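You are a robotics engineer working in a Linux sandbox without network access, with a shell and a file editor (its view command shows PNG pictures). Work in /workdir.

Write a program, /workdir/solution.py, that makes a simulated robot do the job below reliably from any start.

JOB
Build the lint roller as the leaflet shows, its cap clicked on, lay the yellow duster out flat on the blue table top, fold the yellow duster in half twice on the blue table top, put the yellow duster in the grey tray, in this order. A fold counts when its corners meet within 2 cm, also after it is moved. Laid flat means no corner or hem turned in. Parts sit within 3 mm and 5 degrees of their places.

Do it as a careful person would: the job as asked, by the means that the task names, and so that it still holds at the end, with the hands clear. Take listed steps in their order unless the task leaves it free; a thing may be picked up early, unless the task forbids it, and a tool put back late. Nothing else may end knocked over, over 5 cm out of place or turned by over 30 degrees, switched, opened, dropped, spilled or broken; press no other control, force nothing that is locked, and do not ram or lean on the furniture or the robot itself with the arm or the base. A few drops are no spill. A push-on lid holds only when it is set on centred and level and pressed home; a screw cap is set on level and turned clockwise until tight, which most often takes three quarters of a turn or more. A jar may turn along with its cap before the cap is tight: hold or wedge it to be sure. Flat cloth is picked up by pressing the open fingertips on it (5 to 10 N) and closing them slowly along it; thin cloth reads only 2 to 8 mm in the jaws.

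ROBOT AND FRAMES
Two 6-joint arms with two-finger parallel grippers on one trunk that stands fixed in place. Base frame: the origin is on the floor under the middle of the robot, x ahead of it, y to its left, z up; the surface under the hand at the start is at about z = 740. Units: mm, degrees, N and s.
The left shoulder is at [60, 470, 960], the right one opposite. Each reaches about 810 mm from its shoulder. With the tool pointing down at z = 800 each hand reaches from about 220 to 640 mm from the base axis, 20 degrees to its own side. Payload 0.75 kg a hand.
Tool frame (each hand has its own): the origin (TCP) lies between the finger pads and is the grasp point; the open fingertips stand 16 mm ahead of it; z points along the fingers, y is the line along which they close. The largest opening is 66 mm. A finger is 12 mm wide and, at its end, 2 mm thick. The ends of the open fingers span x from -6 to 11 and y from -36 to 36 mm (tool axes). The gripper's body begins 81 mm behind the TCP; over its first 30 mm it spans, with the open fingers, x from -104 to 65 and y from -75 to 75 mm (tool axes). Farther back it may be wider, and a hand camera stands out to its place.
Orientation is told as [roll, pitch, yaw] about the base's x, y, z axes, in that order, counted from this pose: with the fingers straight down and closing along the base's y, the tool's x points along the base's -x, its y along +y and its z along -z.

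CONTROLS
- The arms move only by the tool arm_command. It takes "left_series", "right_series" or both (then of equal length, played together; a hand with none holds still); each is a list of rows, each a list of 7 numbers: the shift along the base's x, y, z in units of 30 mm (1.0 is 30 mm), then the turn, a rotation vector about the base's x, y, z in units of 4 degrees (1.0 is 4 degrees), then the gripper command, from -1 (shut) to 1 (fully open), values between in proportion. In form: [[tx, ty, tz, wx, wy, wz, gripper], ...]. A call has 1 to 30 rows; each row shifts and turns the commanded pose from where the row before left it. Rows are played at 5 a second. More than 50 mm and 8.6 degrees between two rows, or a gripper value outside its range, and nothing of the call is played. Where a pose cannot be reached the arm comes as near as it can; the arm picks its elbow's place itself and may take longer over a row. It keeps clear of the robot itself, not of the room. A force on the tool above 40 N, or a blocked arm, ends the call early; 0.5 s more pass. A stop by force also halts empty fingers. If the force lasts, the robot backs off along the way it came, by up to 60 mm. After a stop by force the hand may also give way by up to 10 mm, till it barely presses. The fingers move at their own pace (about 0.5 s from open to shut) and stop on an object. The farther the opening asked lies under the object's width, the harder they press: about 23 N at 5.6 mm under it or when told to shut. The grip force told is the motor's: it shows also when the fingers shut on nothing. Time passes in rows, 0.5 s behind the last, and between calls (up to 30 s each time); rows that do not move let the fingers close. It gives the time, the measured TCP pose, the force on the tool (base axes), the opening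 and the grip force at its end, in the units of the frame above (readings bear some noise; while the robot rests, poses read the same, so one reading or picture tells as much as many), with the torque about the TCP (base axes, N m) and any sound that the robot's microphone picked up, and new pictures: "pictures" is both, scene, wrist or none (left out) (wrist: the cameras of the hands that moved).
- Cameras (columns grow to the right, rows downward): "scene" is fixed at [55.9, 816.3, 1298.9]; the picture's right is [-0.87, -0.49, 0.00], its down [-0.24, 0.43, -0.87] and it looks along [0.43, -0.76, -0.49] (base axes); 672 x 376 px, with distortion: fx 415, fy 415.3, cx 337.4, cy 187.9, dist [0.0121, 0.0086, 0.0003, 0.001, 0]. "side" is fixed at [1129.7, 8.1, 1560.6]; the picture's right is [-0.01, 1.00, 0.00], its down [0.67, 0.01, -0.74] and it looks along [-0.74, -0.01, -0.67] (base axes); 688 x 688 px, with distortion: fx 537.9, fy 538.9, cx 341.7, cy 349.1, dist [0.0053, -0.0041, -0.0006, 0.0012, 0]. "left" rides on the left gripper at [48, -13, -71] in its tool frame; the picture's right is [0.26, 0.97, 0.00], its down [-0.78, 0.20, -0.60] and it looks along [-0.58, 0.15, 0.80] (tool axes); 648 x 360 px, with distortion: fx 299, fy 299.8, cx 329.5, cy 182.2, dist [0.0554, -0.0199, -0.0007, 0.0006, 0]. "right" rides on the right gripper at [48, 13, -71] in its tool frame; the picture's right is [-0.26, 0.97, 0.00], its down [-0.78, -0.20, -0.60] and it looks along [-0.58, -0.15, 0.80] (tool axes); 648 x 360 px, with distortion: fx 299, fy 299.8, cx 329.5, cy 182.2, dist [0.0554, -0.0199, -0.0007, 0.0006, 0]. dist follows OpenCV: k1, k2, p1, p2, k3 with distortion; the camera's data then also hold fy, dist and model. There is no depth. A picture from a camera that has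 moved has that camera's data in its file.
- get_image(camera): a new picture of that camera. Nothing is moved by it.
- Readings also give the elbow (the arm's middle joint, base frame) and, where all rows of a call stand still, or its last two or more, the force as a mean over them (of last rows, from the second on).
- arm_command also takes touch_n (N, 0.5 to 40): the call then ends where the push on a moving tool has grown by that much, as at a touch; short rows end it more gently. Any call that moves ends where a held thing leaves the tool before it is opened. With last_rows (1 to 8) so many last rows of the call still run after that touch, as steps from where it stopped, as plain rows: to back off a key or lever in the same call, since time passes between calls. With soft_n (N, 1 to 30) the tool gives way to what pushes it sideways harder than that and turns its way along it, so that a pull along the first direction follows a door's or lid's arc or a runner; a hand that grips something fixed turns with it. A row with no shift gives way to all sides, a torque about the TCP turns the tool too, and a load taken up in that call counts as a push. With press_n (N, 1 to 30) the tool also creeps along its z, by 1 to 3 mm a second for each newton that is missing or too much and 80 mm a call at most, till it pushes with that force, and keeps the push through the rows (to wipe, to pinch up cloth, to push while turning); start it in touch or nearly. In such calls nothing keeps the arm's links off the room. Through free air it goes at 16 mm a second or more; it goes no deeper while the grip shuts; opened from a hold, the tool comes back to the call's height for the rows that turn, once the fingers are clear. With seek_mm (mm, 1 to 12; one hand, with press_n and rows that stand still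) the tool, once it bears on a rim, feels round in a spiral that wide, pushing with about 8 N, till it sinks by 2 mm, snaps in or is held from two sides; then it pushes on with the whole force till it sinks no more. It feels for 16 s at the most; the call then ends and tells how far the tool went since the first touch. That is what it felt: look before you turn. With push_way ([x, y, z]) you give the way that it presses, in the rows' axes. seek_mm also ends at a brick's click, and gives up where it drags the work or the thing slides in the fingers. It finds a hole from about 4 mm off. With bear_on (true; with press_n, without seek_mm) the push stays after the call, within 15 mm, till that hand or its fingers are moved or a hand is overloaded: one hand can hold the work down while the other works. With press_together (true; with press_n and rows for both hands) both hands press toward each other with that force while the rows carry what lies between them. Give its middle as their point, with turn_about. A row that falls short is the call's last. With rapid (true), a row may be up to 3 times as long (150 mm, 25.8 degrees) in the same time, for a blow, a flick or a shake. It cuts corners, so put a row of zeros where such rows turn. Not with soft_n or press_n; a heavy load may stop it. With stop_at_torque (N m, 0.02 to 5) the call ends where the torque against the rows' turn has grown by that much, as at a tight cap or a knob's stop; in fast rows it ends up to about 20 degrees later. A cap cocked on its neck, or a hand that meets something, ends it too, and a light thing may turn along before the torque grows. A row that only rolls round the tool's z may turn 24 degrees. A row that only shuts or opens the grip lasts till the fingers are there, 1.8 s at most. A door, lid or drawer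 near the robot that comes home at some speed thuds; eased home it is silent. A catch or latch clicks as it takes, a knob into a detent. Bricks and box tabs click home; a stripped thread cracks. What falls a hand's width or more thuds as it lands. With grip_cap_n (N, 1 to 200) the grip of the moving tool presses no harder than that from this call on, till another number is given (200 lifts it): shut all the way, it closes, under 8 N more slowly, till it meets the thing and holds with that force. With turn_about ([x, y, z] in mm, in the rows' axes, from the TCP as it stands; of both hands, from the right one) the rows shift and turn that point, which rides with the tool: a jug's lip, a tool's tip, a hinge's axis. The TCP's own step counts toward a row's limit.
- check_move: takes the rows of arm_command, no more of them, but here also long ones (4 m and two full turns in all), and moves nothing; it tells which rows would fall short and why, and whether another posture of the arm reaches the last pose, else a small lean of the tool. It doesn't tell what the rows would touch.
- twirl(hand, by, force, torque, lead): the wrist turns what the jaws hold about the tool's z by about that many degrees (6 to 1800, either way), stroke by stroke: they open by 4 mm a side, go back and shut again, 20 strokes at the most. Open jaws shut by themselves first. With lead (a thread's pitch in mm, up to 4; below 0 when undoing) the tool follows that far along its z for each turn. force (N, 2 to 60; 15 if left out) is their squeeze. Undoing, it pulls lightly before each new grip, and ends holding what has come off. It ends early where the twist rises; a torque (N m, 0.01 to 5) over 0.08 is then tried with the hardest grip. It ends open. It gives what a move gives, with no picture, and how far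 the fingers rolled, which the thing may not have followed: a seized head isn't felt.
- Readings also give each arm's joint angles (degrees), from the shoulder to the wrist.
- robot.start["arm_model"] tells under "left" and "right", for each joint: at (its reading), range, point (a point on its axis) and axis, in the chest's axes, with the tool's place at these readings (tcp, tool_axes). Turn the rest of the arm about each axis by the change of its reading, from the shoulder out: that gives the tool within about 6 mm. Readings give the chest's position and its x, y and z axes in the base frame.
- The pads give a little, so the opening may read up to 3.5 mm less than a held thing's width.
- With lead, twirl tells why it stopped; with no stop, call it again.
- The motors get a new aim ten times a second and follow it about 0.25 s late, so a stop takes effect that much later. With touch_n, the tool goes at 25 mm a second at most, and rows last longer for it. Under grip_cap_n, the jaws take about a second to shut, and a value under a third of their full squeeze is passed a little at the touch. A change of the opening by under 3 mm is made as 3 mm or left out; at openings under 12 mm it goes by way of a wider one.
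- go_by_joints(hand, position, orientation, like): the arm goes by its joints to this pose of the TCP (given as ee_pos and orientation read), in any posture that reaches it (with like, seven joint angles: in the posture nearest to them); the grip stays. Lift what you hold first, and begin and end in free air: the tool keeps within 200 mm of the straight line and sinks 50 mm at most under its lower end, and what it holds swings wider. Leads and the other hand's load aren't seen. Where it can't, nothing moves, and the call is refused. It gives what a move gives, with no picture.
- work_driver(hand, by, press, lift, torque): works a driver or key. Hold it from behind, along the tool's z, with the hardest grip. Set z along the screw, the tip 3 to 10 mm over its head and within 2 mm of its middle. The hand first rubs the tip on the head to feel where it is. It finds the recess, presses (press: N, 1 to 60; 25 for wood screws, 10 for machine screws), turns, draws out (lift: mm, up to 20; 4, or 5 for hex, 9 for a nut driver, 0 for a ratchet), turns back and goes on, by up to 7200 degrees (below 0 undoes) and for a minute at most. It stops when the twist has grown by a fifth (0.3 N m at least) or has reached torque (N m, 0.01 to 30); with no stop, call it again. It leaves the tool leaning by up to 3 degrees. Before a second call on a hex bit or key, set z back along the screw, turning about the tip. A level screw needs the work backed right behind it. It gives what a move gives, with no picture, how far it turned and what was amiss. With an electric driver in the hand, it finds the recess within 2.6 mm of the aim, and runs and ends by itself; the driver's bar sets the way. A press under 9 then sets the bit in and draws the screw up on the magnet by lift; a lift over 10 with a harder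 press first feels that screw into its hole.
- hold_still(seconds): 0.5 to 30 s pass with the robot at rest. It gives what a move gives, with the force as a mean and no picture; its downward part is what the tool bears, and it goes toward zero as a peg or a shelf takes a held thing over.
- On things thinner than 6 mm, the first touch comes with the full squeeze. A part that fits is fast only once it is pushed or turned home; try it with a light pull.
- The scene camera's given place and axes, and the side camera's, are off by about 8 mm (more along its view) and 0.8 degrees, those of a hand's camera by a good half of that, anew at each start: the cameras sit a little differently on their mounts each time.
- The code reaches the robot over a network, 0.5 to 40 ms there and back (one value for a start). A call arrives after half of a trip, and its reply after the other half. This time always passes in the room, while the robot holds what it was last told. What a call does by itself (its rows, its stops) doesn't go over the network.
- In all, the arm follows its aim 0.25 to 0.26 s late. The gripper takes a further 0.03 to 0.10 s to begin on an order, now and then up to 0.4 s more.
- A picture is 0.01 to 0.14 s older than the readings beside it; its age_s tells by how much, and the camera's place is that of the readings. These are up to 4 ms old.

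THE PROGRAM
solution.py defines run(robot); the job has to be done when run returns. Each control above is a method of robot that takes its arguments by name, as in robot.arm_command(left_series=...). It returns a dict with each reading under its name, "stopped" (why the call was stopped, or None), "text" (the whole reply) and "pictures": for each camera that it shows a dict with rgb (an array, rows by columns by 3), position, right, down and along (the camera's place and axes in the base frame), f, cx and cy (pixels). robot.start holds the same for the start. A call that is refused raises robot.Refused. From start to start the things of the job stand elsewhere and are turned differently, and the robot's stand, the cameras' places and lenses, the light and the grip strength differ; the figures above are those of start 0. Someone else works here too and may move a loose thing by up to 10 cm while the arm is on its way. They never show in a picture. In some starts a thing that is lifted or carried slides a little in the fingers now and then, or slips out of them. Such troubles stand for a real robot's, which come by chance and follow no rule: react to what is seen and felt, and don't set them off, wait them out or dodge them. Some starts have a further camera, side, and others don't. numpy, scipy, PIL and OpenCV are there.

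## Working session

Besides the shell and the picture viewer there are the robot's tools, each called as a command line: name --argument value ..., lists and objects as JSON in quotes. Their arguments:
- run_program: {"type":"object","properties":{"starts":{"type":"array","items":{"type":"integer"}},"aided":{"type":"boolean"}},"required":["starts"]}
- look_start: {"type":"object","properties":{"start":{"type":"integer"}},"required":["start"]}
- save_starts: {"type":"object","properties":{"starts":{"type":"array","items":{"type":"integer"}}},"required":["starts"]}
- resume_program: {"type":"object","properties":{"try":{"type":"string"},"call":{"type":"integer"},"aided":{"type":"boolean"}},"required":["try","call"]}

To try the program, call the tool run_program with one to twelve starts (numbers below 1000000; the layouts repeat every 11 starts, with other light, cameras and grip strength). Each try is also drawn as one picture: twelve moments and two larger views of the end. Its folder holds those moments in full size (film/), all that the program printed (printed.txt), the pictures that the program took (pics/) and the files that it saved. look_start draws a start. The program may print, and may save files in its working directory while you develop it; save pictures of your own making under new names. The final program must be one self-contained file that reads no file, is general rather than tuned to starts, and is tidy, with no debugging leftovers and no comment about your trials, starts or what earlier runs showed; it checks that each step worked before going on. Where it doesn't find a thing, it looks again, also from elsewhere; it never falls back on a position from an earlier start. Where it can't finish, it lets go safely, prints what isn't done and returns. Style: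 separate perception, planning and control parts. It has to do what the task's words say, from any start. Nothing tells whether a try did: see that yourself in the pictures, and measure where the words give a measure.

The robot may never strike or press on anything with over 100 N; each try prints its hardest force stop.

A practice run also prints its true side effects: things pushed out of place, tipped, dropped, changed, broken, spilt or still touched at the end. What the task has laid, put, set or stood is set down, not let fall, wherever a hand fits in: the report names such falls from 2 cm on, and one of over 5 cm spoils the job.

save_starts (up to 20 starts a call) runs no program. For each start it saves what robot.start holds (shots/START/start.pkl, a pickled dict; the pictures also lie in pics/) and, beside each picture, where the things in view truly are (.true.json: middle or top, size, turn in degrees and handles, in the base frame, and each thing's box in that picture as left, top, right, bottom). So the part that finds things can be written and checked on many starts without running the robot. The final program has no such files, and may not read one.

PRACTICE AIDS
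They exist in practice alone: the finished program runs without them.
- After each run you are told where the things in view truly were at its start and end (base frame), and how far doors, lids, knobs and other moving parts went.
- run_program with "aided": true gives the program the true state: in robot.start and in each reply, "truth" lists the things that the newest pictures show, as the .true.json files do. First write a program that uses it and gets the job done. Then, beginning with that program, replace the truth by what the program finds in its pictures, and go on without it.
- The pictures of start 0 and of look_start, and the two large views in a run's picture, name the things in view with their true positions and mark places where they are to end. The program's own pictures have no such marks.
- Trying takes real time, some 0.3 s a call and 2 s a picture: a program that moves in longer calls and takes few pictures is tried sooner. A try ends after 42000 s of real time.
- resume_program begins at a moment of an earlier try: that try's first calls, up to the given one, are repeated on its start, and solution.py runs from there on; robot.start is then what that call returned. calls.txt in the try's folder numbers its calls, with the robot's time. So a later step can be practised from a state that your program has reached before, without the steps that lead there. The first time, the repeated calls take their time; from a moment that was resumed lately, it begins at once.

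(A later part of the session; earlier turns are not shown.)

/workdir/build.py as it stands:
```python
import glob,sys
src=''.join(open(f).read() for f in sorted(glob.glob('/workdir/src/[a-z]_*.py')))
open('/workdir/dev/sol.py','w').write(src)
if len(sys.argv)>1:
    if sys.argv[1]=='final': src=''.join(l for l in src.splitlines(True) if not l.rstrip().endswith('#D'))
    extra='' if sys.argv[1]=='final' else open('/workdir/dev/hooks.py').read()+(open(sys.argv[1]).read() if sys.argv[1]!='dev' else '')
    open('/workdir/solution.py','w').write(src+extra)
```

run_program --starts '[148,149,150,151,152,153,154,155,156,157]' --aided false

```text
start 148: the program ran to its end; ended at 3236 s after 2005 calls; force stops 0; side effects: none; picture: runs/138_start148/film.png
truly, at the start (base frame, mm): roller drum middle [413.0, 390.0, 784.0], turned 163.0 degrees; bearing ring middle [302.0, 156.0, 746.0], turned 130.0 degrees; fresh lint roll middle [336.0, 308.0, 790.0], turned -88.0 degrees; roller cover middle [456.0, 470.0, 802.0], turned -41.0 degrees; roller end cap middle [225.0, 356.0, 749.0], turned 158.0 degrees; yellow duster middle [383.0, -14.0, 761.0], its own corners [[452.0, 73.0, 748.0], [373.0, -22.0, 741.0], [281.0, -45.0, 742.0], [448.0, -35.0, 749.0]], 18% lying open; blue table top top [510.0, 5.0, 740.0], turned -90.0 degrees; tray top [340.0, -340.0, 744.0], turned -90.0 degrees; lint roller handle middle [440.0, 275.0, 849.0], turned -90.0 degrees; leaflet middle [637.0, 366.0, 873.0], turned -99.0 degrees; grey tray middle [340.0, -340.0, 755.0], turned -90.0 degrees
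truly, at the end (base frame, mm): roller drum middle [440.0, 274.0, 897.0], turned 129.0 degrees; bearing ring middle [440.0, 275.0, 847.0], turned -68.0 degrees; fresh lint roll middle [441.0, 274.0, 891.0], turned -6.0 degrees; roller cover middle [440.0, 274.0, 903.0], turned 15.0 degrees; roller end cap middle [440.0, 275.0, 951.0], turned -81.0 degrees; yellow duster middle [468.0, -22.0, 745.0], its own corners [[366.0, -191.0, 741.0], [370.0, 137.0, 749.0], [496.0, 125.0, 743.0], [476.0, -153.0, 750.0]], 58% lying open; blue table top top [510.0, 5.0, 740.0], turned -90.0 degrees; tray top [340.0, -340.0, 744.0], turned -90.0 degrees; grey tray middle [340.0, -340.0, 755.0], turned -90.0 degrees; lint roller handle middle [440.0, 275.0, 849.0], turned -85.0 degrees; leaflet middle [637.0, 366.0, 873.0], turned -99.0 degrees
Spreading the duster anew: the duster's hem doesn't lie open.
Spreading the duster anew: the duster doesn't come to lie flat.
Giving up: the time is up. Not done: lay the duster out flat; fold the duster twice; put the duster in the tray.

start 149: the program ran to its end; ended at 3106 s after 1998 calls; force stops 0; side effects: none; picture: runs/138_start149/film.png
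truly, at the start (base frame, mm): roller drum middle [306.0, 225.0, 784.0], turned -10.0 degrees; bearing ring middle [315.0, 154.0, 746.0], turned 12.0 degrees; fresh lint roll middle [294.0, 307.0, 790.0], turned 143.0 degrees; roller cover middle [383.0, 344.0, 802.0], turned 117.0 degrees; roller end cap middle [458.0, 108.0, 749.0], turned -11.0 degrees; yellow duster middle [422.0, -101.0, 760.0], its own corners [[473.0, -1.0, 754.0], [415.0, -100.0, 741.0], [336.0, -178.0, 741.0], [451.0, -89.0, 790.0]], 18% lying open; blue table top top [510.0, -45.0, 740.0], turned -90.0 degrees; tray top [340.0, -390.0, 744.0], turned -90.0 degrees; lint roller handle middle [440.0, 225.0, 849.0], turned -90.0 degrees; leaflet middle [651.0, 322.0, 873.0], turned -74.0 degrees; grey tray middle [340.0, -390.0, 755.0], turned -90.0 degrees
truly, at the end (base frame, mm): roller drum middle [440.0, 224.0, 897.0], turned -81.0 degrees; bearing ring middle [440.0, 224.0, 847.0], turned -57.0 degrees; fresh lint roll middle [439.0, 224.0, 891.0], turned 44.0 degrees; roller cover middle [439.0, 222.0, 903.0], turned -168.0 degrees; roller end cap middle [440.0, 224.0, 951.0], turned -46.0 degrees; yellow duster middle [395.0, -90.0, 744.0], its own corners [[480.0, 76.0, 748.0], [480.0, 82.0, 745.0], [484.0, -263.0, 741.0], [476.0, -257.0, 750.0]], 49% lying open; blue table top top [510.0, -45.0, 740.0], turned -90.0 degrees; tray top [340.0, -390.0, 744.0], turned -90.0 degrees; grey tray middle [340.0, -390.0, 755.0], turned -90.0 degrees; lint roller handle middle [440.0, 225.0, 849.0], turned -87.0 degrees
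Spreading the duster anew: a tip of the duster can't be pinched.
Spreading the duster anew: the duster's hem doesn't lie open.
Spreading the duster anew: the duster's hem doesn't lie open.
Spreading the duster anew: the duster's hem doesn't lie open.
Giving up: the time is up. Not done: fold the duster twice; put the duster in the tray.

start 150: the program ran to its end; ended at 4032 s after 2524 calls; force stops 0; side effects: lr duster on the floor; picture: runs/138_start150/film.png
truly, at the start (base frame, mm): roller drum middle [394.0, 209.0, 784.0], turned 146.0 degrees; bearing ring middle [357.0, 27.0, 746.0], turned -159.0 degrees; fresh lint roll middle [316.0, 329.0, 790.0], turned -138.0 degrees; roller cover middle [491.0, 236.0, 802.0], turned -123.0 degrees; roller end cap middle [293.0, 104.0, 749.0], turned -70.0 degrees; yellow duster middle [516.0, -216.0, 761.0], its own corners [[553.0, -104.0, 762.0], [509.0, -210.0, 741.0], [432.0, -316.0, 741.0], [584.0, -200.0, 750.0]], 18% lying open; blue table top top [560.0, -145.0, 740.0], turned -90.0 degrees; tray top [390.0, -490.0, 744.0], turned -90.0 degrees; lint roller handle middle [490.0, 125.0, 849.0], turned -90.0 degrees
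truly, at the end (base frame, mm): roller drum middle [490.0, 125.0, 897.0], turned 96.0 degrees; bearing ring middle [490.0, 124.0, 847.0], turned -161.0 degrees; fresh lint roll middle [490.0, 125.0, 891.0], turned -84.0 degrees; roller cover middle [489.0, 125.0, 903.0], turned -86.0 degrees; roller end cap middle [490.0, 125.0, 951.0], turned -41.0 degrees; yellow duster middle [185.0, -308.0, 15.0], its own corners [[321.0, -313.0, 1.0], [203.0, -159.0, 1.0], [181.0, -314.0, 29.0], [185.0, -257.0, 22.0]], 26% lying open; blue table top top [560.0, -145.0, 740.0], turned -90.0 degrees; tray top [390.0, -490.0, 744.0], turned -90.0 degrees; grey tray middle [390.0, -490.0, 755.0], turned -90.0 degrees; model drawer unit middle [330.0, 730.0, 769.0], turned -90.0 degrees
ding the duster anew: the duster isn't in sight.
Spreading the duster anew: the duster isn't in sight.
Spreading the duster anew: the duster isn't in sight.
Spreading the duster anew: the duster isn't in sight.
Spreading the duster anew: the duster isn't in sight.
Spreading the duster anew: the duster isn't in sight.
Spreading the duster anew: the duster isn't in sight.
Spreading the duster anew: the duster isn't in sight.
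Spreading the duster anew: the duster isn't in sight.
Spreading the duster anew: the duster isn't in sight.
Spreading the duster anew: the duster isn't in sight.
Spreading the duster anew: the duster isn't in sight.
Spreading the duster anew: the duster isn't in sight.
Spreading the duster anew: the duster isn't in sight.
Spreading the duster anew: the duster isn't in sight.
Spreading the duster anew: the duster isn't in sight.
Spreading the duster anew: the duster isn't in sight.
Spreading the duster anew: the duster isn't in sight.
Spreading the duster anew: the duster isn't in sight.
Spreading the duster anew: the duster isn't in sight.
Spreading the duster anew: the duster isn't in sight.
Spreading the duster anew: the duster isn't in sight.
Spreading the duster anew: the duster isn't in sight.
Spreading the duster anew: the duster isn't in sight.
Spreading the duster anew: the duster isn't in sight.
Spreading the duster anew: the duster isn't in sight.
Spreading the duster anew: the duster isn't in sight.
Spreading the duster anew: the duster isn't in sight.
Spreading the duster anew: the duster isn't in sight.
Spreading the duster anew: the duster isn't in sight.
Spreading the duster anew: the duster isn't in sight.
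Spreading the duster anew: the duster isn't in sight.
Spreading the duster anew: the duster isn't in sight.
Spreading the duster anew: the duster isn't in sight.
Spreading the duster anew: the duster isn't in sight.
Spreading the duster anew: the duster isn't in sight.
Spreading the duster anew: the duster isn't in sight.
Spreading the duster anew: the duster isn't in sight.
Spreading the duster anew: the duster isn't in sight.
Spreading the duster anew: the duster isn't in sight.
Spreading the duster anew: the duster isn't in sight.
Spreading the duster anew: the duster isn't in sight.
Spreading the duster anew: the duster isn't in sight.
Spreading the duster anew: the duster isn't in sight.
Giving up: the duster keeps going astray. Not done: lay the duster out flat; fold the duster twice; put the duster in the tray.

start 151: the program ran to its end; ended at 1469 s after 963 calls; force stops 0; side effects: none; picture: runs/138_start151/film.png
truly, at the start (base frame, mm): roller drum middle [483.0, 105.0, 784.0], turned 107.0 degrees; bearing ring middle [421.0, 382.0, 746.0], turned 118.0 degrees; fresh lint roll middle [259.0, 358.0, 790.0], turned 22.0 degrees; roller cover middle [397.0, 261.0, 802.0], turned -131.0 degrees; roller end cap middle [393.0, 124.0, 749.0], turned -100.0 degrees; yellow duster middle [448.0, -138.0, 758.0], its own corners [[474.0, -24.0, 763.0], [438.0, -124.0, 741.0], [386.0, -263.0, 741.0], [515.0, -126.0, 773.0]], 18% lying open; blue table top top [560.0, -95.0, 740.0], turned -90.0 degrees; tray top [390.0, -440.0, 744.0], turned -90.0 degrees; lint roller handle middle [490.0, 175.0, 849.0], turned -90.0 degrees; grey tray middle [390.0, -440.0, 755.0], turned -90.0 degrees
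truly, at the end (base frame, mm): roller drum middle [490.0, 175.0, 897.0], turned 38.0 degrees; bearing ring middle [490.0, 175.0, 847.0], turned -166.0 degrees; fresh lint roll middle [489.0, 175.0, 891.0], turned 108.0 degrees; roller cover middle [489.0, 174.0, 903.0], turned -75.0 degrees; roller end cap middle [490.0, 175.0, 951.0], turned -107.0 degrees; yellow duster middle [389.0, -402.0, 749.0], its own corners [[302.0, -321.0, 757.0], [321.0, -320.0, 762.0], [322.0, -320.0, 764.0], [311.0, -320.0, 761.0]], 25% lying open; blue table top top [560.0, -95.0, 740.0], turned -90.0 degrees; tray top [390.0, -440.0, 744.0], turned -90.0 degrees; grey tray middle [390.0, -440.0, 755.0], turned -90.0 degrees; lint roller handle middle [490.0, 175.0, 849.0], turned -90.0 degrees

start 152: the program ran to its end; ended at 3288 s after 2086 calls; force stops 0; side effects: none; picture: runs/138_start152/film.png
truly, at the start (base frame, mm): roller drum middle [344.0, 177.0, 784.0], turned -156.0 degrees; bearing ring middle [303.0, 370.0, 746.0], turned -155.0 degrees; fresh lint roll middle [278.0, -59.0, 790.0], turned -131.0 degrees; roller cover middle [270.0, 251.0, 802.0], turned 89.0 degrees; roller end cap middle [424.0, 366.0, 749.0], turned 128.0 degrees; yellow duster middle [507.0, -85.0, 758.0], its own corners [[542.0, 35.0, 759.0], [503.0, -64.0, 741.0], [428.0, -197.0, 741.0], [565.0, -73.0, 797.0]], 20% lying open; blue table top top [560.0, -95.0, 740.0], turned -90.0 degrees; tray top [390.0, -440.0, 744.0], turned -90.0 degrees; lint roller handle middle [490.0, 175.0, 849.0], turned -90.0 degrees; leaflet middle [710.0, 187.0, 873.0], turned -89.0 degrees
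truly, at the end (base frame, mm): roller drum middle [490.0, 175.0, 897.0], turned 107.0 degrees; bearing ring middle [490.0, 175.0, 847.0], turned -122.0 degrees; fresh lint roll middle [489.0, 175.0, 891.0], turned -71.0 degrees; roller cover middle [489.0, 174.0, 903.0], turned 176.0 degrees; roller end cap middle [490.0, 175.0, 951.0], turned 162.0 degrees; yellow duster middle [409.0, -94.0, 742.0], its own corners [[573.0, 94.0, 745.0], [589.0, -249.0, 750.0], [242.0, -279.0, 744.0], [246.0, 49.0, 756.0]], 97% lying open; blue table top top [560.0, -95.0, 740.0], turned -90.0 degrees; tray top [390.0, -440.0, 744.0], turned -90.0 degrees; grey tray middle [390.0, -440.0, 755.0], turned -90.0 degrees; lint roller handle middle [490.0, 175.0, 849.0], turned -92.0 degrees; model drawer unit middle [330.0, 780.0, 769.0], turned -90.0 degrees
Spreading the duster anew: the duster doesn't come to lie flat.
Spreading the duster anew: the duster's hem doesn't lie open.
Giving up: the time is up. Not done: lay the duster out flat; fold the duster twice; put the duster in the tray.

start 153: the program ran to its end; ended at 472 s after 336 calls; force stops 0; side effects: none; picture: runs/138_start153/film.png
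truly, at the start (base frame, mm): roller drum middle [400.0, 141.0, 784.0], turned -29.0 degrees; bearing ring middle [391.0, 42.0, 746.0], turned 112.0 degrees; fresh lint roll middle [481.0, 116.0, 790.0], turned 69.0 degrees; roller cover middle [302.0, 302.0, 802.0], turned -10.0 degrees; roller end cap middle [328.0, 136.0, 749.0], turned -124.0 degrees; yellow duster middle [462.0, -98.0, 761.0], its own corners [[515.0, 9.0, 756.0], [451.0, -92.0, 741.0], [358.0, -149.0, 741.0], [531.0, -105.0, 769.0]], 19% lying open; blue table top top [560.0, -45.0, 740.0], turned -90.0 degrees; tray top [390.0, -390.0, 744.0], turned -90.0 degrees; lint roller handle middle [490.0, 225.0, 849.0], turned -90.0 degrees; grey tray middle [390.0, -390.0, 755.0], turned -90.0 degrees
truly, at the end (base frame, mm): roller drum middle [490.0, 225.0, 897.0], turned -15.0 degrees; bearing ring middle [490.0, 225.0, 847.0], turned 115.0 degrees; fresh lint roll middle [489.0, 226.0, 891.0], turned 40.0 degrees; roller cover middle [342.0, 280.0, 768.0], turned 46.0 degrees; roller end cap middle [490.0, 225.0, 951.0], turned -120.0 degrees; yellow duster middle [462.0, -98.0, 761.0], its own corners [[515.0, 9.0, 756.0], [451.0, -92.0, 741.0], [358.0, -149.0, 741.0], [531.0, -105.0, 769.0]], 19% lying open; blue table top top [560.0, -45.0, 740.0], turned -90.0 degrees; tray top [390.0, -390.0, 744.0], turned -90.0 degrees; grey tray middle [390.0, -390.0, 755.0], turned -90.0 degrees; lint roller handle middle [490.0, 225.0, 849.0], turned -89.0 degrees
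Giving up: can't find the cover standing on the table. Not done: build the lint roller; lay the duster out flat; fold the duster twice; put the duster in the tray.

start 154: the program ran to its end; ended at 2900 s after 1861 calls; force stops 0; side effects: none; picture: runs/138_start154/film.png
truly, at the start (base frame, mm): roller drum middle [359.0, 143.0, 784.0], turned 127.0 degrees; bearing ring middle [234.0, 122.0, 746.0], turned 3.0 degrees; fresh lint roll middle [332.0, 284.0, 790.0], turned -126.0 degrees; roller cover middle [460.0, 396.0, 802.0], turned -13.0 degrees; roller end cap middle [259.0, 361.0, 749.0], turned 2.0 degrees; yellow duster middle [444.0, -84.0, 762.0], its own corners [[485.0, 10.0, 771.0], [437.0, -81.0, 741.0], [375.0, -159.0, 743.0], [514.0, -82.0, 759.0]], 18% lying open; blue table top top [560.0, -45.0, 740.0], turned -90.0 degrees; tray top [390.0, -390.0, 744.0], turned -90.0 degrees; lint roller handle middle [490.0, 225.0, 849.0], turned -90.0 degrees
truly, at the end (base frame, mm): roller drum middle [490.0, 225.0, 897.0], turned 97.0 degrees; fresh lint roll middle [490.0, 225.0, 891.0], turned -57.0 degrees; roller cover middle [490.0, 223.0, 903.0], turned -58.0 degrees; yellow duster middle [419.0, -40.0, 742.0], its own corners [[247.0, -215.0, 748.0], [251.0, 125.0, 762.0], [593.0, 133.0, 741.0], [530.0, -174.0, 746.0]], 96% lying open; blue table top top [560.0, -45.0, 740.0], turned -90.0 degrees; tray top [390.0, -390.0, 744.0], turned -90.0 degrees; grey tray middle [390.0, -390.0, 755.0], turned -90.0 degrees; lint roller handle middle [490.0, 225.0, 849.0], turned -93.0 degrees
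Spreading the duster anew: the duster's hem doesn't lie open.
Spreading the duster anew: the duster doesn't lie as a rectangle of 175 by 175 mm.
Spreading the duster anew: the corners of the duster's 4 layers don't meet.
Spreading the duster anew: the duster's hem doesn't lie open.
Giving up: the time is up. Not done: lay the duster out flat; fold the duster twice; put the duster in the tray.

start 155: the program ran to its end; ended at 3404 s after 2208 calls; force stops 0; side effects: none; picture: runs/138_start155/film.png
truly, at the start (base frame, mm): roller drum middle [360.0, 122.0, 784.0], turned -81.0 degrees; bearing ring middle [511.0, 365.0, 746.0], turned 53.0 degrees; fresh lint roll middle [301.0, 260.0, 790.0], turned 88.0 degrees; roller cover middle [377.0, 196.0, 802.0], turned 178.0 degrees; roller end cap middle [418.0, 327.0, 749.0], turned 86.0 degrees; yellow duster middle [536.0, -24.0, 763.0], its own corners [[595.0, 72.0, 746.0], [526.0, -4.0, 741.0], [431.0, -61.0, 741.0], [600.0, -45.0, 761.0]], 18% lying open; blue table top top [610.0, 5.0, 740.0], turned -90.0 degrees; tray top [440.0, -340.0, 744.0], turned -90.0 degrees; lint roller handle middle [540.0, 275.0, 849.0], turned -90.0 degrees; grey tray middle [440.0, -340.0, 755.0], turned -90.0 degrees
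truly, at the end (base frame, mm): roller drum middle [540.0, 275.0, 897.0], turned -128.0 degrees; bearing ring middle [540.0, 275.0, 847.0], turned 102.0 degrees; fresh lint roll middle [541.0, 275.0, 891.0], turned 175.0 degrees; roller cover middle [542.0, 274.0, 903.0], turned -94.0 degrees; roller end cap middle [540.0, 275.0, 951.0], turned 144.0 degrees; yellow duster middle [330.0, -95.0, 745.0], its own corners [[407.0, -6.0, 748.0], [405.0, -3.0, 748.0], [407.0, -3.0, 742.0], [408.0, -16.0, 749.0]], 26% lying open; blue table top top [610.0, 5.0, 740.0], turned -90.0 degrees; tray top [440.0, -340.0, 744.0], turned -90.0 degrees; grey tray middle [440.0, -340.0, 755.0], turned -90.0 degrees; lint roller handle middle [540.0, 275.0, 849.0], turned -90.0 degrees
Spreading the duster anew: the corners of the duster's 2 layers don't meet.
Spreading the duster anew: the duster's hem doesn't lie open.
Giving up: the time is up. Not done: put the duster in the tray.

start 156: the program ran to its end; ended at 2910 s after 1908 calls; force stops 0; side effects: none; picture: runs/138_start156/film.png
truly, at the start (base frame, mm): roller drum middle [417.0, 47.0, 784.0], turned 107.0 degrees; bearing ring middle [592.0, 145.0, 746.0], turned -58.0 degrees; fresh lint roll middle [532.0, 341.0, 790.0], turned 6.0 degrees; roller cover middle [389.0, 171.0, 802.0], turned 59.0 degrees; roller end cap middle [491.0, 131.0, 749.0], turned -148.0 degrees; yellow duster middle [489.0, -119.0, 763.0], its own corners [[559.0, -13.0, 761.0], [481.0, -103.0, 741.0], [383.0, -135.0, 741.0], [559.0, -143.0, 760.0]], 20% lying open; blue table top top [610.0, -45.0, 740.0], turned -90.0 degrees; tray top [440.0, -390.0, 744.0], turned -90.0 degrees; lint roller handle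 middle [540.0, 225.0, 849.0], turned -90.0 degrees; grey tray middle [440.0, -390.0, 755.0], turned -90.0 degrees
truly, at the end (base frame, mm): roller drum middle [540.0, 225.0, 897.0], turned 142.0 degrees; bearing ring middle [540.0, 225.0, 847.0], turned -81.0 degrees; fresh lint roll middle [539.0, 225.0, 891.0], turned 55.0 degrees; roller cover middle [539.0, 225.0, 903.0], turned 119.0 degrees; roller end cap middle [540.0, 225.0, 951.0], turned -164.0 degrees; yellow duster middle [373.0, -103.0, 756.0], its own corners [[340.0, -145.0, 741.0], [393.0, 21.0, 749.0], [371.0, -19.0, 741.0], [346.0, -248.0, 741.0]], 33% lying open; blue table top top [610.0, -45.0, 740.0], turned -90.0 degrees; tray top [440.0, -390.0, 744.0], turned -90.0 degrees; grey tray middle [440.0, -390.0, 755.0], turned -90.0 degrees; lint roller handle middle [540.0, 225.0, 849.0], turned -91.0 degrees
Spreading the duster anew: the corners of the duster's 4 layers don't meet.
Spreading the duster anew: the duster's hem doesn't lie open.
Spreading the duster anew: a tip of the duster can't be pinched.
Spreading the duster anew: the duster's hem doesn't lie open.
Spreading the duster anew: the duster doesn't lie as a rectangle of 175 by 175 mm.
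Giving up: the time is up. Not done: lay the duster out flat; fold the duster twice; put the duster in the tray.

start 157: the program ran to its end; ended at 2851 s after 1829 calls; force stops 0; side effects: none; picture: runs/138_start157/film.png
truly, at the start (base frame, mm): roller drum middle [322.0, 168.0, 784.0], turned -48.0 degrees; bearing ring middle [306.0, 338.0, 746.0], turned -147.0 degrees; fresh lint roll middle [402.0, 222.0, 790.0], turned 15.0 degrees; roller cover middle [610.0, 371.0, 802.0], turned -35.0 degrees; roller end cap middle [212.0, 192.0, 749.0], turned 137.0 degrees; yellow duster middle [517.0, -117.0, 762.0], its own corners [[605.0, -31.0, 768.0], [506.0, -91.0, 741.0], [398.0, -151.0, 741.0], [585.0, -128.0, 768.0]], 20% lying open; blue table top top [560.0, -45.0, 740.0], turned -90.0 degrees; tray top [390.0, -390.0, 744.0], turned -90.0 degrees; lint roller handle middle [490.0, 225.0, 849.0], turned -90.0 degrees; grey tray middle [390.0, -390.0, 755.0], turned -90.0 degrees
truly, at the end (base frame, mm): roller drum middle [491.0, 225.0, 897.0], turned -73.0 degrees; bearing ring middle [491.0, 225.0, 847.0], turned -31.0 degrees; fresh lint roll middle [490.0, 224.0, 891.0], turned -26.0 degrees; roller cover middle [491.0, 223.0, 903.0], turned -5.0 degrees; roller end cap middle [490.0, 225.0, 951.0], turned -79.0 degrees; yellow duster middle [388.0, -353.0, 750.0], its own corners [[305.0, -271.0, 752.0], [302.0, -272.0, 745.0], [306.0, -279.0, 760.0], [306.0, -276.0, 755.0]], 24% lying open; blue table top top [560.0, -45.0, 740.0], turned -90.0 degrees; tray top [390.0, -390.0, 744.0], turned -90.0 degrees; grey tray middle [390.0, -390.0, 755.0], turned -90.0 degrees; lint roller handle middle [490.0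, 225.0, 849.0], turned -91.0 degrees
Spreading the duster anew: the corners of the duster's 4 layers don't meet.
Spreading the duster anew: the duster's tail can't be pinched.
Spreading the duster anew: the duster's hem doesn't lie open.
```

```bash
cd /workdir; python3 build.py final; ls runs/138_start150 | head -20; f=$(find runs/138_start150 -name out.txt); n=$(grep -n "isn't in sight" $f | head -1 | cut -d: -f1); head -$n $f | tail -42 | cut -c1-220; echo ----; cat $(find runs/138_start153 -name out.txt) | cut -c1-250 | tail; sed -n 1,100p src/h_roller.py | grep -v "#D$"
```

```text
calls.txt
ck_flat.pkl
ck_fold1.pkl
ck_fold2.pkl
ck_survey.pkl
ck_turned.pkl
ck_upright1.pkl
ck_upright2.pkl
film
film.png
log.pkl
out.txt
pics
printed.txt
solution.py
[996] t=1508 rt=2793   =LOOP right -4.5 0.149 flap 35.3 moved 0 miss -3.3
[999] t=1513 rt=2814   far corner [404.9   8.4] [ 409.5 -167.6] -> [411.9   9.6] [ 412.4 -166.5]
[1002] t=1516 rt=2825   far corner [411.9   9.6] [ 412.4 -166.5] -> [411.9   8.6] [ 411.4 -167.5]
[1005] t=1519 rt=2839   far corner [411.9   8.6] [ 411.4 -167.5] -> [411.4   8.6] [ 410.9 -167.5]
[1009] t=1525 rt=2860 landed [390.4 -19.9 751.6] [ 381.3 -134.3  750.5] [389.  -19.7] [ 380.6 -134. ]
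[1010] t=1526 rt=2863   =LOOP left -13.5 0.111 flap 26.3 moved 0 miss -6.6
[1011] t=1527 rt=2865   =LOOP right -3.5 0.137 flap 35.3 moved 0 miss 3.9
[1014] t=1532 rt=2887   far corner [411.4   8.6] [ 410.9 -167.5] -> [405.9  10.1] [ 409.4 -165.5]
[1017] t=1534 rt=2897   far corner [405.9  10.1] [ 409.4 -165.5] -> [405.4  10.6] [ 409.4 -165.5]
[1020] t=1538 rt=2911   far corner [405.4  10.6] [ 409.4 -165.5] -> [404.9  10.6] [ 409.4 -165.5]
[1024] t=1544 rt=2937 landed [388.6 -17.8 752.2] [ 378.6 -132.8  751.5] [387.7 -18.1] [ 378.4 -132.4]
[1025] t=1545 rt=2940   =LOOP left -14.0 0.136 flap 26.3 moved 0 miss -2.9
[1026] t=1546 rt=2942   =LOOP right -3.5 0.131 flap 35.3 moved 0 miss 4.1
[1030] t=1552 rt=2961 =SWEPT
[1040] t=1567 rt=3008   ironed [(array([412. , -16.1, 747.8]), array([413.5, -11.2, 743. ])), (array([ 416.7, -140.8,  743.3]), array([ 416.9, -143.3,  743. ]))]
[1045] t=1571 rt=3020 =IRON
[1053] t=1584 rt=3056   ironed [(array([395.7,  -6.1, 748.5]), array([397.2,  -0.6, 743. ])), (array([ 401.8, -151. ,  746. ]), array([ 401.2, -154.7,  743. ]))]
[1058] t=1589 rt=3066 =IRON
[1060] t=1598 rt=3071 checkpoint fold2
[1060] t=1598 rt=3071 [319.7 -79.7]
[1070] t=1614 rt=3081 RECT (175.0, 175.0) sides [176.1 182.3 187.8 174.4]
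[1072] t=1617 rt=3083 =CHECK 4 28 juts [19.1  5. ] whole 1.0 [408.9  15.5]
[1072] t=1617 rt=3083 check
[1091] t=1649 rt=3169   gathered [2.0] [array([373.1, -95.2, 745.9])]
[1095] t=1652 rt=3179 pinch right [374.8 -99.7] az 90 lean 13 [-1.8 -0.4 -2.1] F 8.52 w 2.0
Spreading the duster anew: the corners of the duster's 4 layers don't meet.
[1097] t=1661 rt=3205 hang
[1098] t=1667 rt=3221 drawn 270
[1113] t=1696 rt=3305   gathered [2.6] [array([383.2, -78.6, 748.2])]
[1117] t=1698 rt=3316 pinch left [384. -72.] az -98 lean 24 [ 1.5 -3.   8. ] F 8.82 w 2.6
[1138] t=1720 rt=3367   pulls 353 [ 9.8 10.   9.2  8.7  9.3  9.3  8.7  9.2  9.1  9.6 10.  12.7]
[1138] t=1720 rt=3367 taut 347
[1139] t=1726 rt=3385 toward
[1156] t=1757 rt=3460   gathered [2.6] [array([ 480.3, -169.3,  743. ])]
[1160] t=1760 rt=3468 pinch right [ 477. -171.] az -5 lean 0 [3.1 2.4 3.2] F 8.38 w 2.4
[1181] t=1784 rt=3528   pulls 348 [10.4 10.3 10.9 10.8 10.6  9.5  9.7  9.6 10.7 11.9 11.6 12.8]
[1181] t=1784 rt=3528 taut 342
  [1185] lay_free_hem/both/lead/play stop: stopped in row 7 (left hand): the held thing left the tool; the commanded pose is now the measured one | sound: None
[1185] t=1792 rt=3550 LOST [0.0, 2.2]
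Spreading the duster anew: the duster has slipped out of the fingers.
[1212] t=1841 rt=3589 no gaze right (540, 350)
Spreading the duster anew: the duster isn't in sight.
----
[32] t=55 rt=89 checkpoint survey
  [283] push_home/click/step/shift/move/move_all/play stop: None | sound: snap
  [303] arrive/travel/play stop: stopped in row 18 (left hand): the held thing left the tool; the commanded pose is now the measured one | sound: None
Trying again: the cover has slipped out of the fingers.
Giving up: can't find the cover standing on the table. Not done: build the lint roller; lay the duster out flat; fold the duster twice; put the duster in the tray.
[336] t=472 rt=488 RETURNED


# ======================================================================================
# The job: the lint roller
# ======================================================================================

BUILDER, WATCHER = "left", "right"


def find_again(rig, names):
    """Look round until each of the loose parts is seen at its known place or found elsewhere."""
    bodies, views, missing = rig.scene.bodies, [], set(names)
    for pose in PART_VIEWS[BUILDER][4:] + PART_VIEWS[BUILDER][:4] + SECOND_VIEWS:
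        views += tour(rig, BUILDER, [pose])
        missing -= {name for name in missing if name in bodies and still_there(bodies, views[-1], name)}
        for name in sorted(missing) if len(views) >= 3 else ():
            pairs = find_parts(views, name, *PARTS_AREA)
            if len(pairs) >= 2:
                bodies[name] = Body(name, upright(np.median([face_centre(fit.body) for _, fit in pairs], 0)))
                missing.remove(name)
        if not missing:
            return
    raise Failure("can't find the " + " and the ".join(sorted(missing)) + " standing on the table")


def reach_for(rig, name):
    """Bring the open fingers before a part, as seen from there. Returns the pose that holds it."""
    scene = rig.scene
    for _ in range(5):
        rating, grasp = plan_grasp(scene, rig.arms[BUILDER], scene.bodies[name])
        if rating < -3:
            raise Failure(f"there is no room to take the {name}")
        rig.travel(BUILDER, backed_off(grasp), opening=OPEN)
        body = sight(scene.bodies, rig.look(BUILDER), name)
        if body is None:
            find_again(rig, [name])
            continue
        moved = body.pose.p - scene.bodies[name].pose.p
        scene.bodies[name] = body
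        if norm(moved) < 7:
            return grasp.shifted(moved)
    raise Failure(f"the {name} doesn't stay in view")


def pick(rig, name, grasp):
    """Move the open fingers forward round an upright part and close them. Returns whether they hold it."""
    hold = HOLDS[name]
    for left in (45, 25, 12, 5, 0):
        rig.move(BUILDER, backed_off(grasp, left), pace=15, rest=0)
    rig.settle(BUILDER, grasp, 1.5, 4)
    rig.grip([BUILDER], min(hold.width + 12, OPEN), 1, grip_cap_n=hold.squeeze)
    rig.grip([BUILDER], hold.width - 8, 5, gradually=True)
    rig.grip([BUILDER], SHUT)
    if abs(rig.width(BUILDER) - hold.width) > 5:
        let_go(rig)
        return False
    tool = rig.pose(BUILDER)
    in_hand = tool.inverse() @ Pose(rig.scene.bodies.pop(name).pose.p, rot([0, 0, heading(tool.R[:, 1]) - 90]))
    rig.held[BUILDER] = Body(name, in_hand.shifted([0, -in_hand.to_world(hold.height * UP)[1], 0]))
    return True


def let_go(rig):
    rig.grip([BUILDER], min(rig.width(BUILDER) + 18, OPEN), 3, gradually=True, grip_cap_n=200)
    rig.held[BUILDER] = None
    rig.move(BUILDER, backed_off(rig.pose(BUILDER)), pace=15, opening=OPEN)


def check_stand(scene, view, trust, carried=()):
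    """Bring the handle's pose up to date; it has a little play in its holder."""
    handle = Body("handle", scene.bodies["stand"].pose)
    spread = trust * np.array([1, 1, 0.6, 0.15, 0.15, 1])
    fit = fit_body(view, handle, spread, 6, [*others_than(scene.bodies, "stand"), *carried], pivot=150)
    if fit.quality > 0.6 and len(fit.match.points) >= 40:
        shift = fit.body.pose.to_world(200 * UP) - handle.pose.to_world(200 * UP)
        for name, body in scene.bodies.items():
            if norm((body.pose.p - handle.pose.p)[:2]) < 10:
                scene.bodies[name] = Body(name, body.pose.shifted(shift))


class Fitting:
    """Lowers the held part along the stand's axis onto its seat, while the other hand's camera watches."""

    # Where to aim, along and across the fingers, when the part doesn't go in at once.
    AIMS = [(0, 0), (0, 0), (0, 1.5), (0, -1.5), (1.5, 0), (-1.5, 0), (0, 3), (0, -3), (0, 0)]

    def __init__(self, rig):
        self.rig, self.scene = rig, rig.scene
        self.name = rig.held[BUILDER].name
        self.seat, self.hold, self.tall = SEATS[self.name], HOLDS[self.name], height_of(self.name) > 50
        _, self.azimuth = plan_placing(self.scene, rig.arms[BUILDER], rig.held[BUILDER])
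        self.origin = self.part().pose
        self.level = rot([0, 0, self.azimuth])
        self.aim = np.zeros(3)
        self.lag = 0.0
```

```bash
cd /workdir; for s in 148 149 151 152 154 155 156 157; do echo == $s; grep -E "=CHECK|=TOP|Spreading|checkpoint (flat|fold)|RECT \(175.0, 175|INTRAY|=LOOP" $(find runs/138_start$s -name out.txt) | cut -c1-150; done; cat dev/v.py | head -40
```

```text
== 148
Spreading the duster anew: the duster's hem doesn't lie open.
Spreading the duster anew: the duster doesn't come to lie flat.
== 149
Spreading the duster anew: a tip of the duster can't be pinched.
Spreading the duster anew: the duster's hem doesn't lie open.
Spreading the duster anew: the duster's hem doesn't lie open.
Spreading the duster anew: the duster's hem doesn't lie open.
[1881] t=2931 rt=7403 checkpoint flat
[1947] t=3032 rt=7856   =LOOP left -6.5 0.119 flap 19.8 moved -3.0 miss -5.1
[1948] t=3033 rt=7862   =LOOP right -0.5 0.078 flap 23.8 moved 12.0 miss -6.9
[1962] t=3051 rt=8009   =LOOP left -7.5 0.088 flap 19.8 moved -2.0 miss -2.1
[1963] t=3052 rt=8015   =LOOP right -0.5 0.066 flap 23.8 moved 12.0 miss -0.2
[1998] t=3106 rt=8237 checkpoint fold1
== 151
[619] t=926 rt=1621 checkpoint flat
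[688] t=1030 rt=1842   =LOOP left 0.5 0.161 flap 29.8 moved 6.0 miss -3.4
[689] t=1031 rt=1845   =LOOP right -3.0 0.117 flap 33.3 moved 5.0 miss -6.1
[703] t=1049 rt=1901   =LOOP left 0.5 0.165 flap 29.8 moved 2.5 miss 2.6
[704] t=1050 rt=1905   =LOOP right -2.5 0.126 flap 33.3 moved 3.5 miss 2.6
[740] t=1107 rt=2039 checkpoint fold1
[748] t=1118 rt=2047 =CHECK 2 6 juts [ 3.  12.2] whole 1.0 [499.1  48.8]
[750] t=1122 rt=2049 =CHECK 2 11 juts [-0.   1.7] whole 1.0 [ 475.7 -298.5]
[836] t=1276 rt=2380   =LOOP left 2.0 0.156 flap 25.8 moved 0 miss 1.8
[837] t=1277 rt=2382   =LOOP right 6.0 0.144 flap 23.8 moved 0 miss 3.4
[872] t=1330 rt=2517 checkpoint fold2
[882] t=1346 rt=2527 RECT (175.0, 175.0) sides [177.1 178.8 179.4 177.8]
[884] t=1349 rt=2528 =CHECK 4 8 juts [9.2 3.9] whole 1.0 [431.2  27.5]
[901] t=1373 rt=2574 RECT (175.0, 175.0) sides [176.9 180.2 180.7 178. ]
[925] t=1415 rt=2667 RECT (175.0, 175.0) sides [174.4 177.6 181.9 180.5]
[925] t=1415 rt=2667 INTRAY [[-86.0, -74.0], [89.0, -74.0], [93.0, 103.0], [-88.0, 106.0]]
[925] t=1415 rt=2667 =TOP [-96.2  81.1] juts [23.4 -0. ] whole 0.9321428571428572
[944] t=1441 rt=2717 RECT (175.0, 175.0) sides [176.5 175.8 184.5 182.2]
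[944] t=1441 rt=2717 INTRAY [[-86.0, -73.0], [91.0, -76.0], [98.0, 99.0], [-86.0, 109.0]]
[944] t=1441 rt=2717 =TOP [-90.7  82.6] juts [24.4 -0. ] whole 1.0
[960] t=1463 rt=2756 RECT (175.0, 175.0) sides [176.5 177.6 187.3 165.4]
[960] t=1463 rt=2756 INTRAY [[-93.0, -38.0], [83.0, -58.0], [103.0, 119.0], [-84.0, 127.0]]
[960] t=1463 rt=2756 =TOP [-84.2 117.8] juts [9.2 1.9] whole 1.0
[962] t=1466 rt=2759 =CHECK 4 10 juts [9.2 1.9] whole 1.0 [ 301.8 -320.2]
== 152
Spreading the duster anew: the duster doesn't come to lie flat.
Spreading the duster anew: the duster's hem doesn't lie open.
== 154
Spreading the duster anew: the duster's hem doesn't lie open.
[855] t=1253 rt=2504 checkpoint flat
[926] t=1360 rt=2714   =LOOP left 0.0 0.133 flap 37.8 moved 3.0 miss -2.5
[927] t=1360 rt=2717   =LOOP right -3.0 0.14 flap 29.3 moved 3.0 miss -5.2
[962] t=1413 rt=2814 checkpoint fold1
[970] t=1425 rt=2821 =CHECK 2 5 juts [8.  4.8] whole 1.0 [464.9 125.6]
[972] t=1428 rt=2823 =CHECK 2 11 juts [-0.   4.5] whole 1.0 [ 458.5 -225. ]
[1060] t=1582 rt=3139   =LOOP left -3.0 0.18 flap 27.8 moved 0 miss -5.0
[1061] t=1583 rt=3142   =LOOP right 0.0 0.136 flap 28.3 moved 0 miss 0.2
[1096] t=1636 rt=3277 checkpoint fold2
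[1106] t=1652 rt=3288 RECT (175.0, 175.0) sides [174.3 186.9 176.6 175.8]
[1108] t=1654 rt=3290 =CHECK 4 15 juts [15.8  0.5] whole 0.99 [436.1  33.8]
[1124] t=1676 rt=3335 RECT (175.0, 175.0) sides [176.  172.7 186.3 179.2]
[1146] t=1715 rt=3425 RECT (175.0, 175.0) sides [173.2 183.2 202.2 196.7]
Spreading the duster anew: the duster doesn't lie as a rectangle of 175 by 175 mm.
[1303] t=1984 rt=4027 checkpoint flat
[1374] t=2089 rt=4276   =LOOP left -3.5 0.157 flap 32.8 moved 2.0 miss -5.5
[1375] t=2090 rt=4279   =LOOP right -1.5 0.097 flap 32.3 moved 6.5 miss -5.1
[1408] t=2141 rt=4381 checkpoint fold1
[1416] t=2153 rt=4388 =CHECK 2 6 juts [11.7  9.6] whole 1.0 [462.7 122.7]
[1418] t=2156 rt=4390 =CHECK 2 12 juts [-0.   7.5] whole 1.0 [ 466.7 -223.1]
[1504] t=2314 rt=4724   =LOOP left 6.0 0.108 flap 26.8 moved 0 miss 5.3
[1505] t=2315 rt=4727   =LOOP right 9.5 0.062 flap 29.3 moved 0 miss 10.1
[1519] t=2333 rt=4790   =LOOP left 5.0 0.164 flap 26.8 moved 0 miss 0.5
[1520] t=2333 rt=4795   =LOOP right 1.5 0.064 flap 29.3 moved 0 miss -7.0
[1534] t=2351 rt=4862   =LOOP left 4.5 0.103 flap 26.8 moved 0 miss 0.0
[1535] t=2352 rt=4866   =LOOP right 0.5 0.062 flap 29.3 moved 0 miss -0.2
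[1570] t=2406 rt=4993 checkpoint fold2
[1580] t=2422 rt=5003 RECT (175.0, 175.0) sides [160.7 180.3 181.9 181.9]
[1582] t=2425 rt=5005 =CHECK 4 5 juts [ 4.3 -0. ] whole 0.86 [374.3  12.2]
Spreading the duster anew: the corners of the duster's 4 layers don't meet.
Spreading the duster anew: the duster's hem doesn't lie open.
== 155
[1020] t=1503 rt=2648 checkpoint flat
[1072] t=1576 rt=2799   =LOOP left 6.5 0.069 flap 18.3 moved -8.5 miss 6.3
[1073] t=1577 rt=2801   =LOOP right 0.0 0.133 flap 26.3 moved 4.5 miss -3.7
[1087] t=1595 rt=2849   =LOOP left 14.5 0.124 flap 18.3 moved -5.0 miss 7.5
[1088] t=1596 rt=2851   =LOOP right 3.0 0.136 flap 26.3 moved 3.5 miss 2.4
[1102] t=1614 rt=2896   =LOOP left 19.5 0.139 flap 18.3 moved -2.5 miss 4.8
[1103] t=1615 rt=2899   =LOOP right 2.5 0.136 flap 26.3 moved 4.0 miss -1.8
[1140] t=1669 rt=3007 checkpoint fold1
[1148] t=1681 rt=3015 =CHECK 2 22 juts [ 8.3 18. ] whole 1.0 [475.9 168. ]
Spreading the duster anew: the corners of the duster's 2 layers don't meet.
Spreading the duster anew: the duster's hem doesn't lie open.
[1945] t=2998 rt=7075 checkpoint flat
[2015] t=3098 rt=7469   =LOOP left 6.0 0.137 flap 26.3 moved -8.5 miss 6.7
[2016] t=3099 rt=7477   =LOOP right None 0.015 flap 27.8 moved -0.5 miss 0.1
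[2030] t=3117 rt=7588   =LOOP left 6.0 0.116 flap 26.3 moved -10.5 miss 0.1
[2031] t=3118 rt=7594   =LOOP right 7.0 0.039 flap 27.8 moved 5.5 miss 3.1
[2067] t=3172 rt=7877 checkpoint fold1
[2075] t=3184 rt=7890 =CHECK 2 12 juts [11.1 14.1] whole 1.0 [456.7 163.9]
[2077] t=3187 rt=7894 =CHECK 2 30 juts [-0.  17.5] whole 1.0 [ 478.1 -183.1]
[2165] t=3338 rt=8550   =LOOP left -4.0 0.098 flap 28.8 moved 0 miss -2.3
[2166] t=3338 rt=8555   =LOOP right 2.5 0.082 flap 23.8 moved 0 miss 1.3
[2201] t=3392 rt=8758 checkpoint fold2
== 156
[713] t=993 rt=1781 checkpoint flat
[770] t=1071 rt=1952   =LOOP left -2.5 0.136 flap 16.8 moved -2.0 miss -3.4
[771] t=1072 rt=1955   =LOOP right 1.5 0.152 flap 23.8 moved 6.0 miss -2.8
[808] t=1127 rt=2068 checkpoint fold1
[816] t=1138 rt=2075 =CHECK 2 7 juts [6.1 8.5] whole 1.0 [493.   78.1]
[818] t=1141 rt=2078 =CHECK 2 18 juts [ 1.7 13.4] whole 1.0 [ 454.7 -271.9]
[903] t=1289 rt=2452   =LOOP left -1.0 0.139 flap 26.8 moved 0 miss -2.5
[904] t=1290 rt=2457   =LOOP right 1.5 0.099 flap 28.3 moved 0 miss 1.2
[936] t=1340 rt=2573 checkpoint fold2
[946] t=1356 rt=2582 RECT (175.0, 175.0) sides [177.1 173.8 175.5 179. ]
[948] t=1358 rt=2584 =CHECK 4 9 juts [ 8.2 -0. ] whole 1.0 [461.4   0.4]
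[964] t=1381 rt=2633 RECT (175.0, 175.0) sides [182.6 174.1 174.3 174. ]
[986] t=1425 rt=2753 RECT (175.0, 175.0) sides [170.1 171.9 183.  178.7]
[986] t=1425 rt=2753 INTRAY [[-86.0, -67.0], [84.0, -80.0], [96.0, 91.0], [-86.0, 112.0]]
[986] t=1425 rt=2753 =TOP [-89.3  79. ] juts [31.2 -0. ] whole 0.9875
[1003] t=1449 rt=2811 RECT (175.0, 175.0) sides [171.7 172.4 181.9 180.2]
[1003] t=1449 rt=2811 INTRAY [[-80.0, -70.0], [91.0, -80.0], [101.0, 92.0], [-80.0, 111.0]]
[1003] t=1449 rt=2811 =TOP [-84.7  78.4] juts [31.5 -0. ] whole 0.9892857142857143
[1019] t=1471 rt=2849 RECT (175.0, 175.0) sides [172.5 176.5 183.1 159. ]
[1019] t=1471 rt=2849 INTRAY [[-88.0, -30.0], [83.0, -49.0], [103.0, 126.0], [-80.0, 129.0]]
[1019] t=1471 rt=2849 =TOP [-83.  117.9] juts [11.3 -0. ] whole 0.9857142857142858
[1021] t=1474 rt=2851 =CHECK 4 143 juts [11.3 -0. ] whole 0.99 [ 355.  -272.1]
Spreading the duster anew: the corners of the duster's 4 layers don't meet.
Spreading the duster anew: the duster's hem doesn't lie open.
Spreading the duster anew: a tip of the duster can't be pinched.
Spreading the duster anew: the duster's hem doesn't lie open.
[1543] t=2350 rt=5227 checkpoint flat
[1598] t=2425 rt=5719   =LOOP left 12.5 0.067 flap 26.8 moved 4.0 miss 9.9
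[1599] t=2426 rt=5727   =LOOP right 1.0 0.191 flap 28.3 moved -2.0 miss 1.9
[1613] t=2444 rt=5916   =LOOP left 13.0 0.111 flap 26.8 moved 5.5 miss -0.5
[1614] t=2445 rt=5924   =LOOP right 2.0 0.191 flap 28.3 moved 0.5 miss -1.6
[1649] t=2498 rt=6315 checkpoint fold1
[1657] t=2509 rt=6329 =CHECK 2 7 juts [-0.   0.5] whole 1.0 [498.7  88.2]
[1659] t=2512 rt=6333 =CHECK 2 12 juts [ 1.5 14.3] whole 1.0 [ 452.7 -254.6]
[1746] t=2661 rt=7093   =LOOP left -6.5 0.088 flap 35.3 moved 0 miss -7.3
[1747] t=2662 rt=7098   =LOOP right 0.5 0.098 flap 29.8 moved 0 miss -0.2
[1761] t=2679 rt=7210   =LOOP left -7.5 0.133 flap 35.3 moved 0 miss -0.8
[1762] t=2679 rt=7214   =LOOP right 3.5 0.103 flap 29.8 moved 0 miss 2.6
[1800] t=2734 rt=7472 checkpoint fold2
[1810] t=2749 rt=7488 RECT (175.0, 175.0) sides [170.6 180.3 182.2 176.1]
[1812] t=2752 rt=7491 =CHECK 4 11 juts [ 5.4 -0. ] whole 1.0 [394.5  15.5]
[1830] t=2777 rt=7601 RECT (175.0, 175.0) sides [179.  170.5 185.  181.8]
[1853] t=2811 rt=7794 RECT (175.0, 175.0) sides [171.4 161.8 191.3 180.6]
[1873] t=2842 rt=7986 RECT (175.0, 175.0) sides [171.8 165.9 188.7 155.2]
Spreading the duster anew: the duster doesn't lie as a rectangle of 175 by 175 mm.
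== 157
[663] t=969 rt=1580 checkpoint flat
[729] t=1068 rt=1793   =LOOP left 2.0 0.117 flap 27.3 moved 4.0 miss -0.3
[730] t=1069 rt=1796   =LOOP right -3.5 0.154 flap 28.3 moved 3.5 miss -5.9
[744] t=1087 rt=1851   =LOOP left 1.0 0.117 flap 27.3 moved 2.5 miss -0.3
[745] t=1088 rt=1853   =LOOP right -3.5 0.153 flap 28.3 moved 10.0 miss -2.5
[781] t=1141 rt=1966 checkpoint fold1
[789] t=1152 rt=1974 =CHECK 2 7 juts [4.8 5.5] whole 1.0 [467.7 110.7]
[791] t=1156 rt=1977 =CHECK 2 12 juts [-0.  10.6] whole 1.0 [ 484.8 -240.2]
[876] t=1305 rt=2380   =LOOP left 6.5 0.112 flap 20.3 moved 0 miss 4.7
[877] t=1306 rt=2384   =LOOP right None 0.016 flap 27.8 moved 0 miss -0.3
[910] t=1358 rt=2509 checkpoint fold2
[920] t=1374 rt=2518 RECT (175.0, 175.0) sides [177.9 172.5 174.4 173.8]
[922] t=1376 rt=2520 =CHECK 4 8 juts [-0.  23.9] whole 0.62 [474.7 -23.8]
Spreading the duster anew: the corners of the duster's 4 layers don't meet.
Spreading the duster anew: the duster's tail can't be pinched.
Spreading the duster anew: the duster's hem doesn't lie open.
[1438] t=2246 rt=4567 checkpoint flat
[1513] t=2354 rt=4818   =LOOP left 0.5 0.097 flap 38.3 moved -0.5 miss 0.7
[1514] t=2355 rt=4820   =LOOP right 7.0 0.131 flap 28.3 moved 5.5 miss 2.7
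[1552] t=2411 rt=4927 checkpoint fold1
[1560] t=2422 rt=4935 =CHECK 2 11 juts [4.6 4.7] whole 1.0 [453.3 121.3]
[1562] t=2426 rt=4937 =CHECK 2 12 juts [0.4 3.9] whole 1.0 [ 468.5 -225.6]
[1645] t=2573 rt=5247   =LOOP left 0.0 0.066 flap 32.3 moved 0 miss 0.0
[1646] t=2573 rt=5262   =LOOP right 1.0 0.151 flap 32.8 moved 0 miss 0.6
[1682] t=2630 rt=5741 checkpoint fold2
[1692] t=2646 rt=5762 RECT (175.0, 175.0) sides [174.7 169.5 176.5 177.5]
[1694] t=2648 rt=5765 =CHECK 4 11 juts [3.6 2.6] whole 1.0 [436.4  17.7]
[1710] t=2671 rt=5897 RECT (175.0, 175.0) sides [180.6 176.1 172.5 175.5]
[1730] t=2703 rt=6179 RECT (175.0, 175.0) sides [171.4 171.8 176.3 171.8]
[1751] t=2733 rt=6410 RECT (175.0, 175.0) sides [174.2 157.3 174.9 174.9]
[1769] t=2762 rt=6574 RECT (175.0, 175.0) sides [174.2 163.2 174.2 175.2]
[1792] t=2800 rt=6838 RECT (175.0, 175.0) sides [174.3 175.6 175.5 180.6]
[1792] t=2800 rt=6838 INTRAY [[-88.0, -97.0], [85.0, -81.0], [73.0, 94.0], [-102.0, 83.0]]
[1792] t=2800 rt=6838 =TOP [-104.7   55.6] juts [27.7 -0. ] whole 0.9767857142857143
[1809] t=2824 rt=6957 RECT (175.0, 175.0) sides [174.8 175.9 176.3 181. ]
[1809] t=2824 rt=6957 INTRAY [[-84.0, -98.0], [90.0, -79.0], [74.0, 96.0], [-102.0, 82.0]]
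[1809] t=2824 rt=6957 =TOP [-105.9   57.2] juts [24.7 -0. ] whole 0.9535714285714286
[1826] t=2846 rt=7055 RECT (175.0, 175.0) sides [177.1 172.9 173.3 159.3]
[1826] t=2846 rt=7055 INTRAY [[-89.0, -39.0], [87.0, -55.0], [94.0, 117.0], [-79.0, 120.0]]
[1826] t=2846 rt=7055 =TOP [-82.8 116.6] juts [4.9 1.1] whole 1.0
[1828] t=2849 rt=7058 =CHECK 4 10 juts [4.9 1.1] whole 1.0 [ 299.2 -277.4]
import pickle,cv2,numpy as np,glob,sys
class Pic(dict):
    def __getitem__(s,k):
        v=dict.__getitem__(s,k)
        return cv2.imdecode(v,1) if k=='rgb' and np.ndim(v)<3 else v
def logof(run):
    log=pickle.load(open(glob.glob(f'/workdir/runs/{run}*/log.pkl')[0],'rb'))
    for d in log:
        if d.get('pictures'): d['pictures']={c:Pic(p) for c,p in d['pictures'].items()}
    return log
def pics(log,cam=None):
    return [(i,c,p) for i,d in enumerate(log) for c,p in d.get('pictures',{}).items() if cam is None or c==cam or (isinstance(cam,tuple) and c in cam)]
def mont(ims,name='m',cols=3,labels=None,size=None):
    ims=[np.ascontiguousarray(i).copy() for i in ims]
    if size is None: size=(ims[0].shape[1],ims[0].shape[0])
    ims=[cv2.resize(i,size,interpolation=cv2.INTER_AREA if i.shape[1]>size[0] else cv2.INTER_CUBIC) for i in ims]
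    ims=[np.dstack([i]*3) if i.ndim==2 else i for i in ims]
    if labels is not None:
        for i,l in zip(ims,labels): cv2.putText(i,str(l),(5,20),0,0.6,(255,0,0),2)
    while len(ims)%cols: ims.append(np.zeros_like(ims[0]))
    m=np.vstack([np.hstack(ims[i:i+cols]) for i in range(0,len(ims),cols)])
    cv2.imwrite(f'/workdir/view/{name}.png',m[...,::-1])
def view_of(d,h):
    import sol
    a=sol.Arm(h); a.offsets=d['arms'][h][0]; a.mount=sol.Pose(*d['arms'][h][1])
    return sol.View(a,d['pictures'][h],d)
def draw(v,bodies,scale=3,crop=None,others=(),flats=False):
    import sol
    im=cv2.resize(v.rgb,None,fx=scale,fy=scale,interpolation=cv2.INTER_CUBIC)
    im=(255*(im/255.)**0.7).astype(np.uint8)
    for b,c in zip(bodies,[(255,0,0),(0,255,0),(0,0,255),(255,255,0),(255,0,255)]):
        p,_=sol.outline(v,b,others,flats)
        for u in v.project(b.pose.to_world(p)): cv2.circle(im,tuple(int(x) for x in (u+.5)*scale),1,c,-1)
    im=im[::-1,::-1]
    if crop: im=im[crop[1]*scale:crop[3]*scale,crop[0]*scale:crop[2]*scale]
    return im
def ck(path):
    import sol
    st=pickle.load(open('/workdir/runs/'+path,'rb'))
    f=lambda x:(sol.Body(x[1],sol.Pose(*x[2])) if x[0]=='B' else sol.Pose(*x[1])) if isinstance(x,tuple) else x
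```

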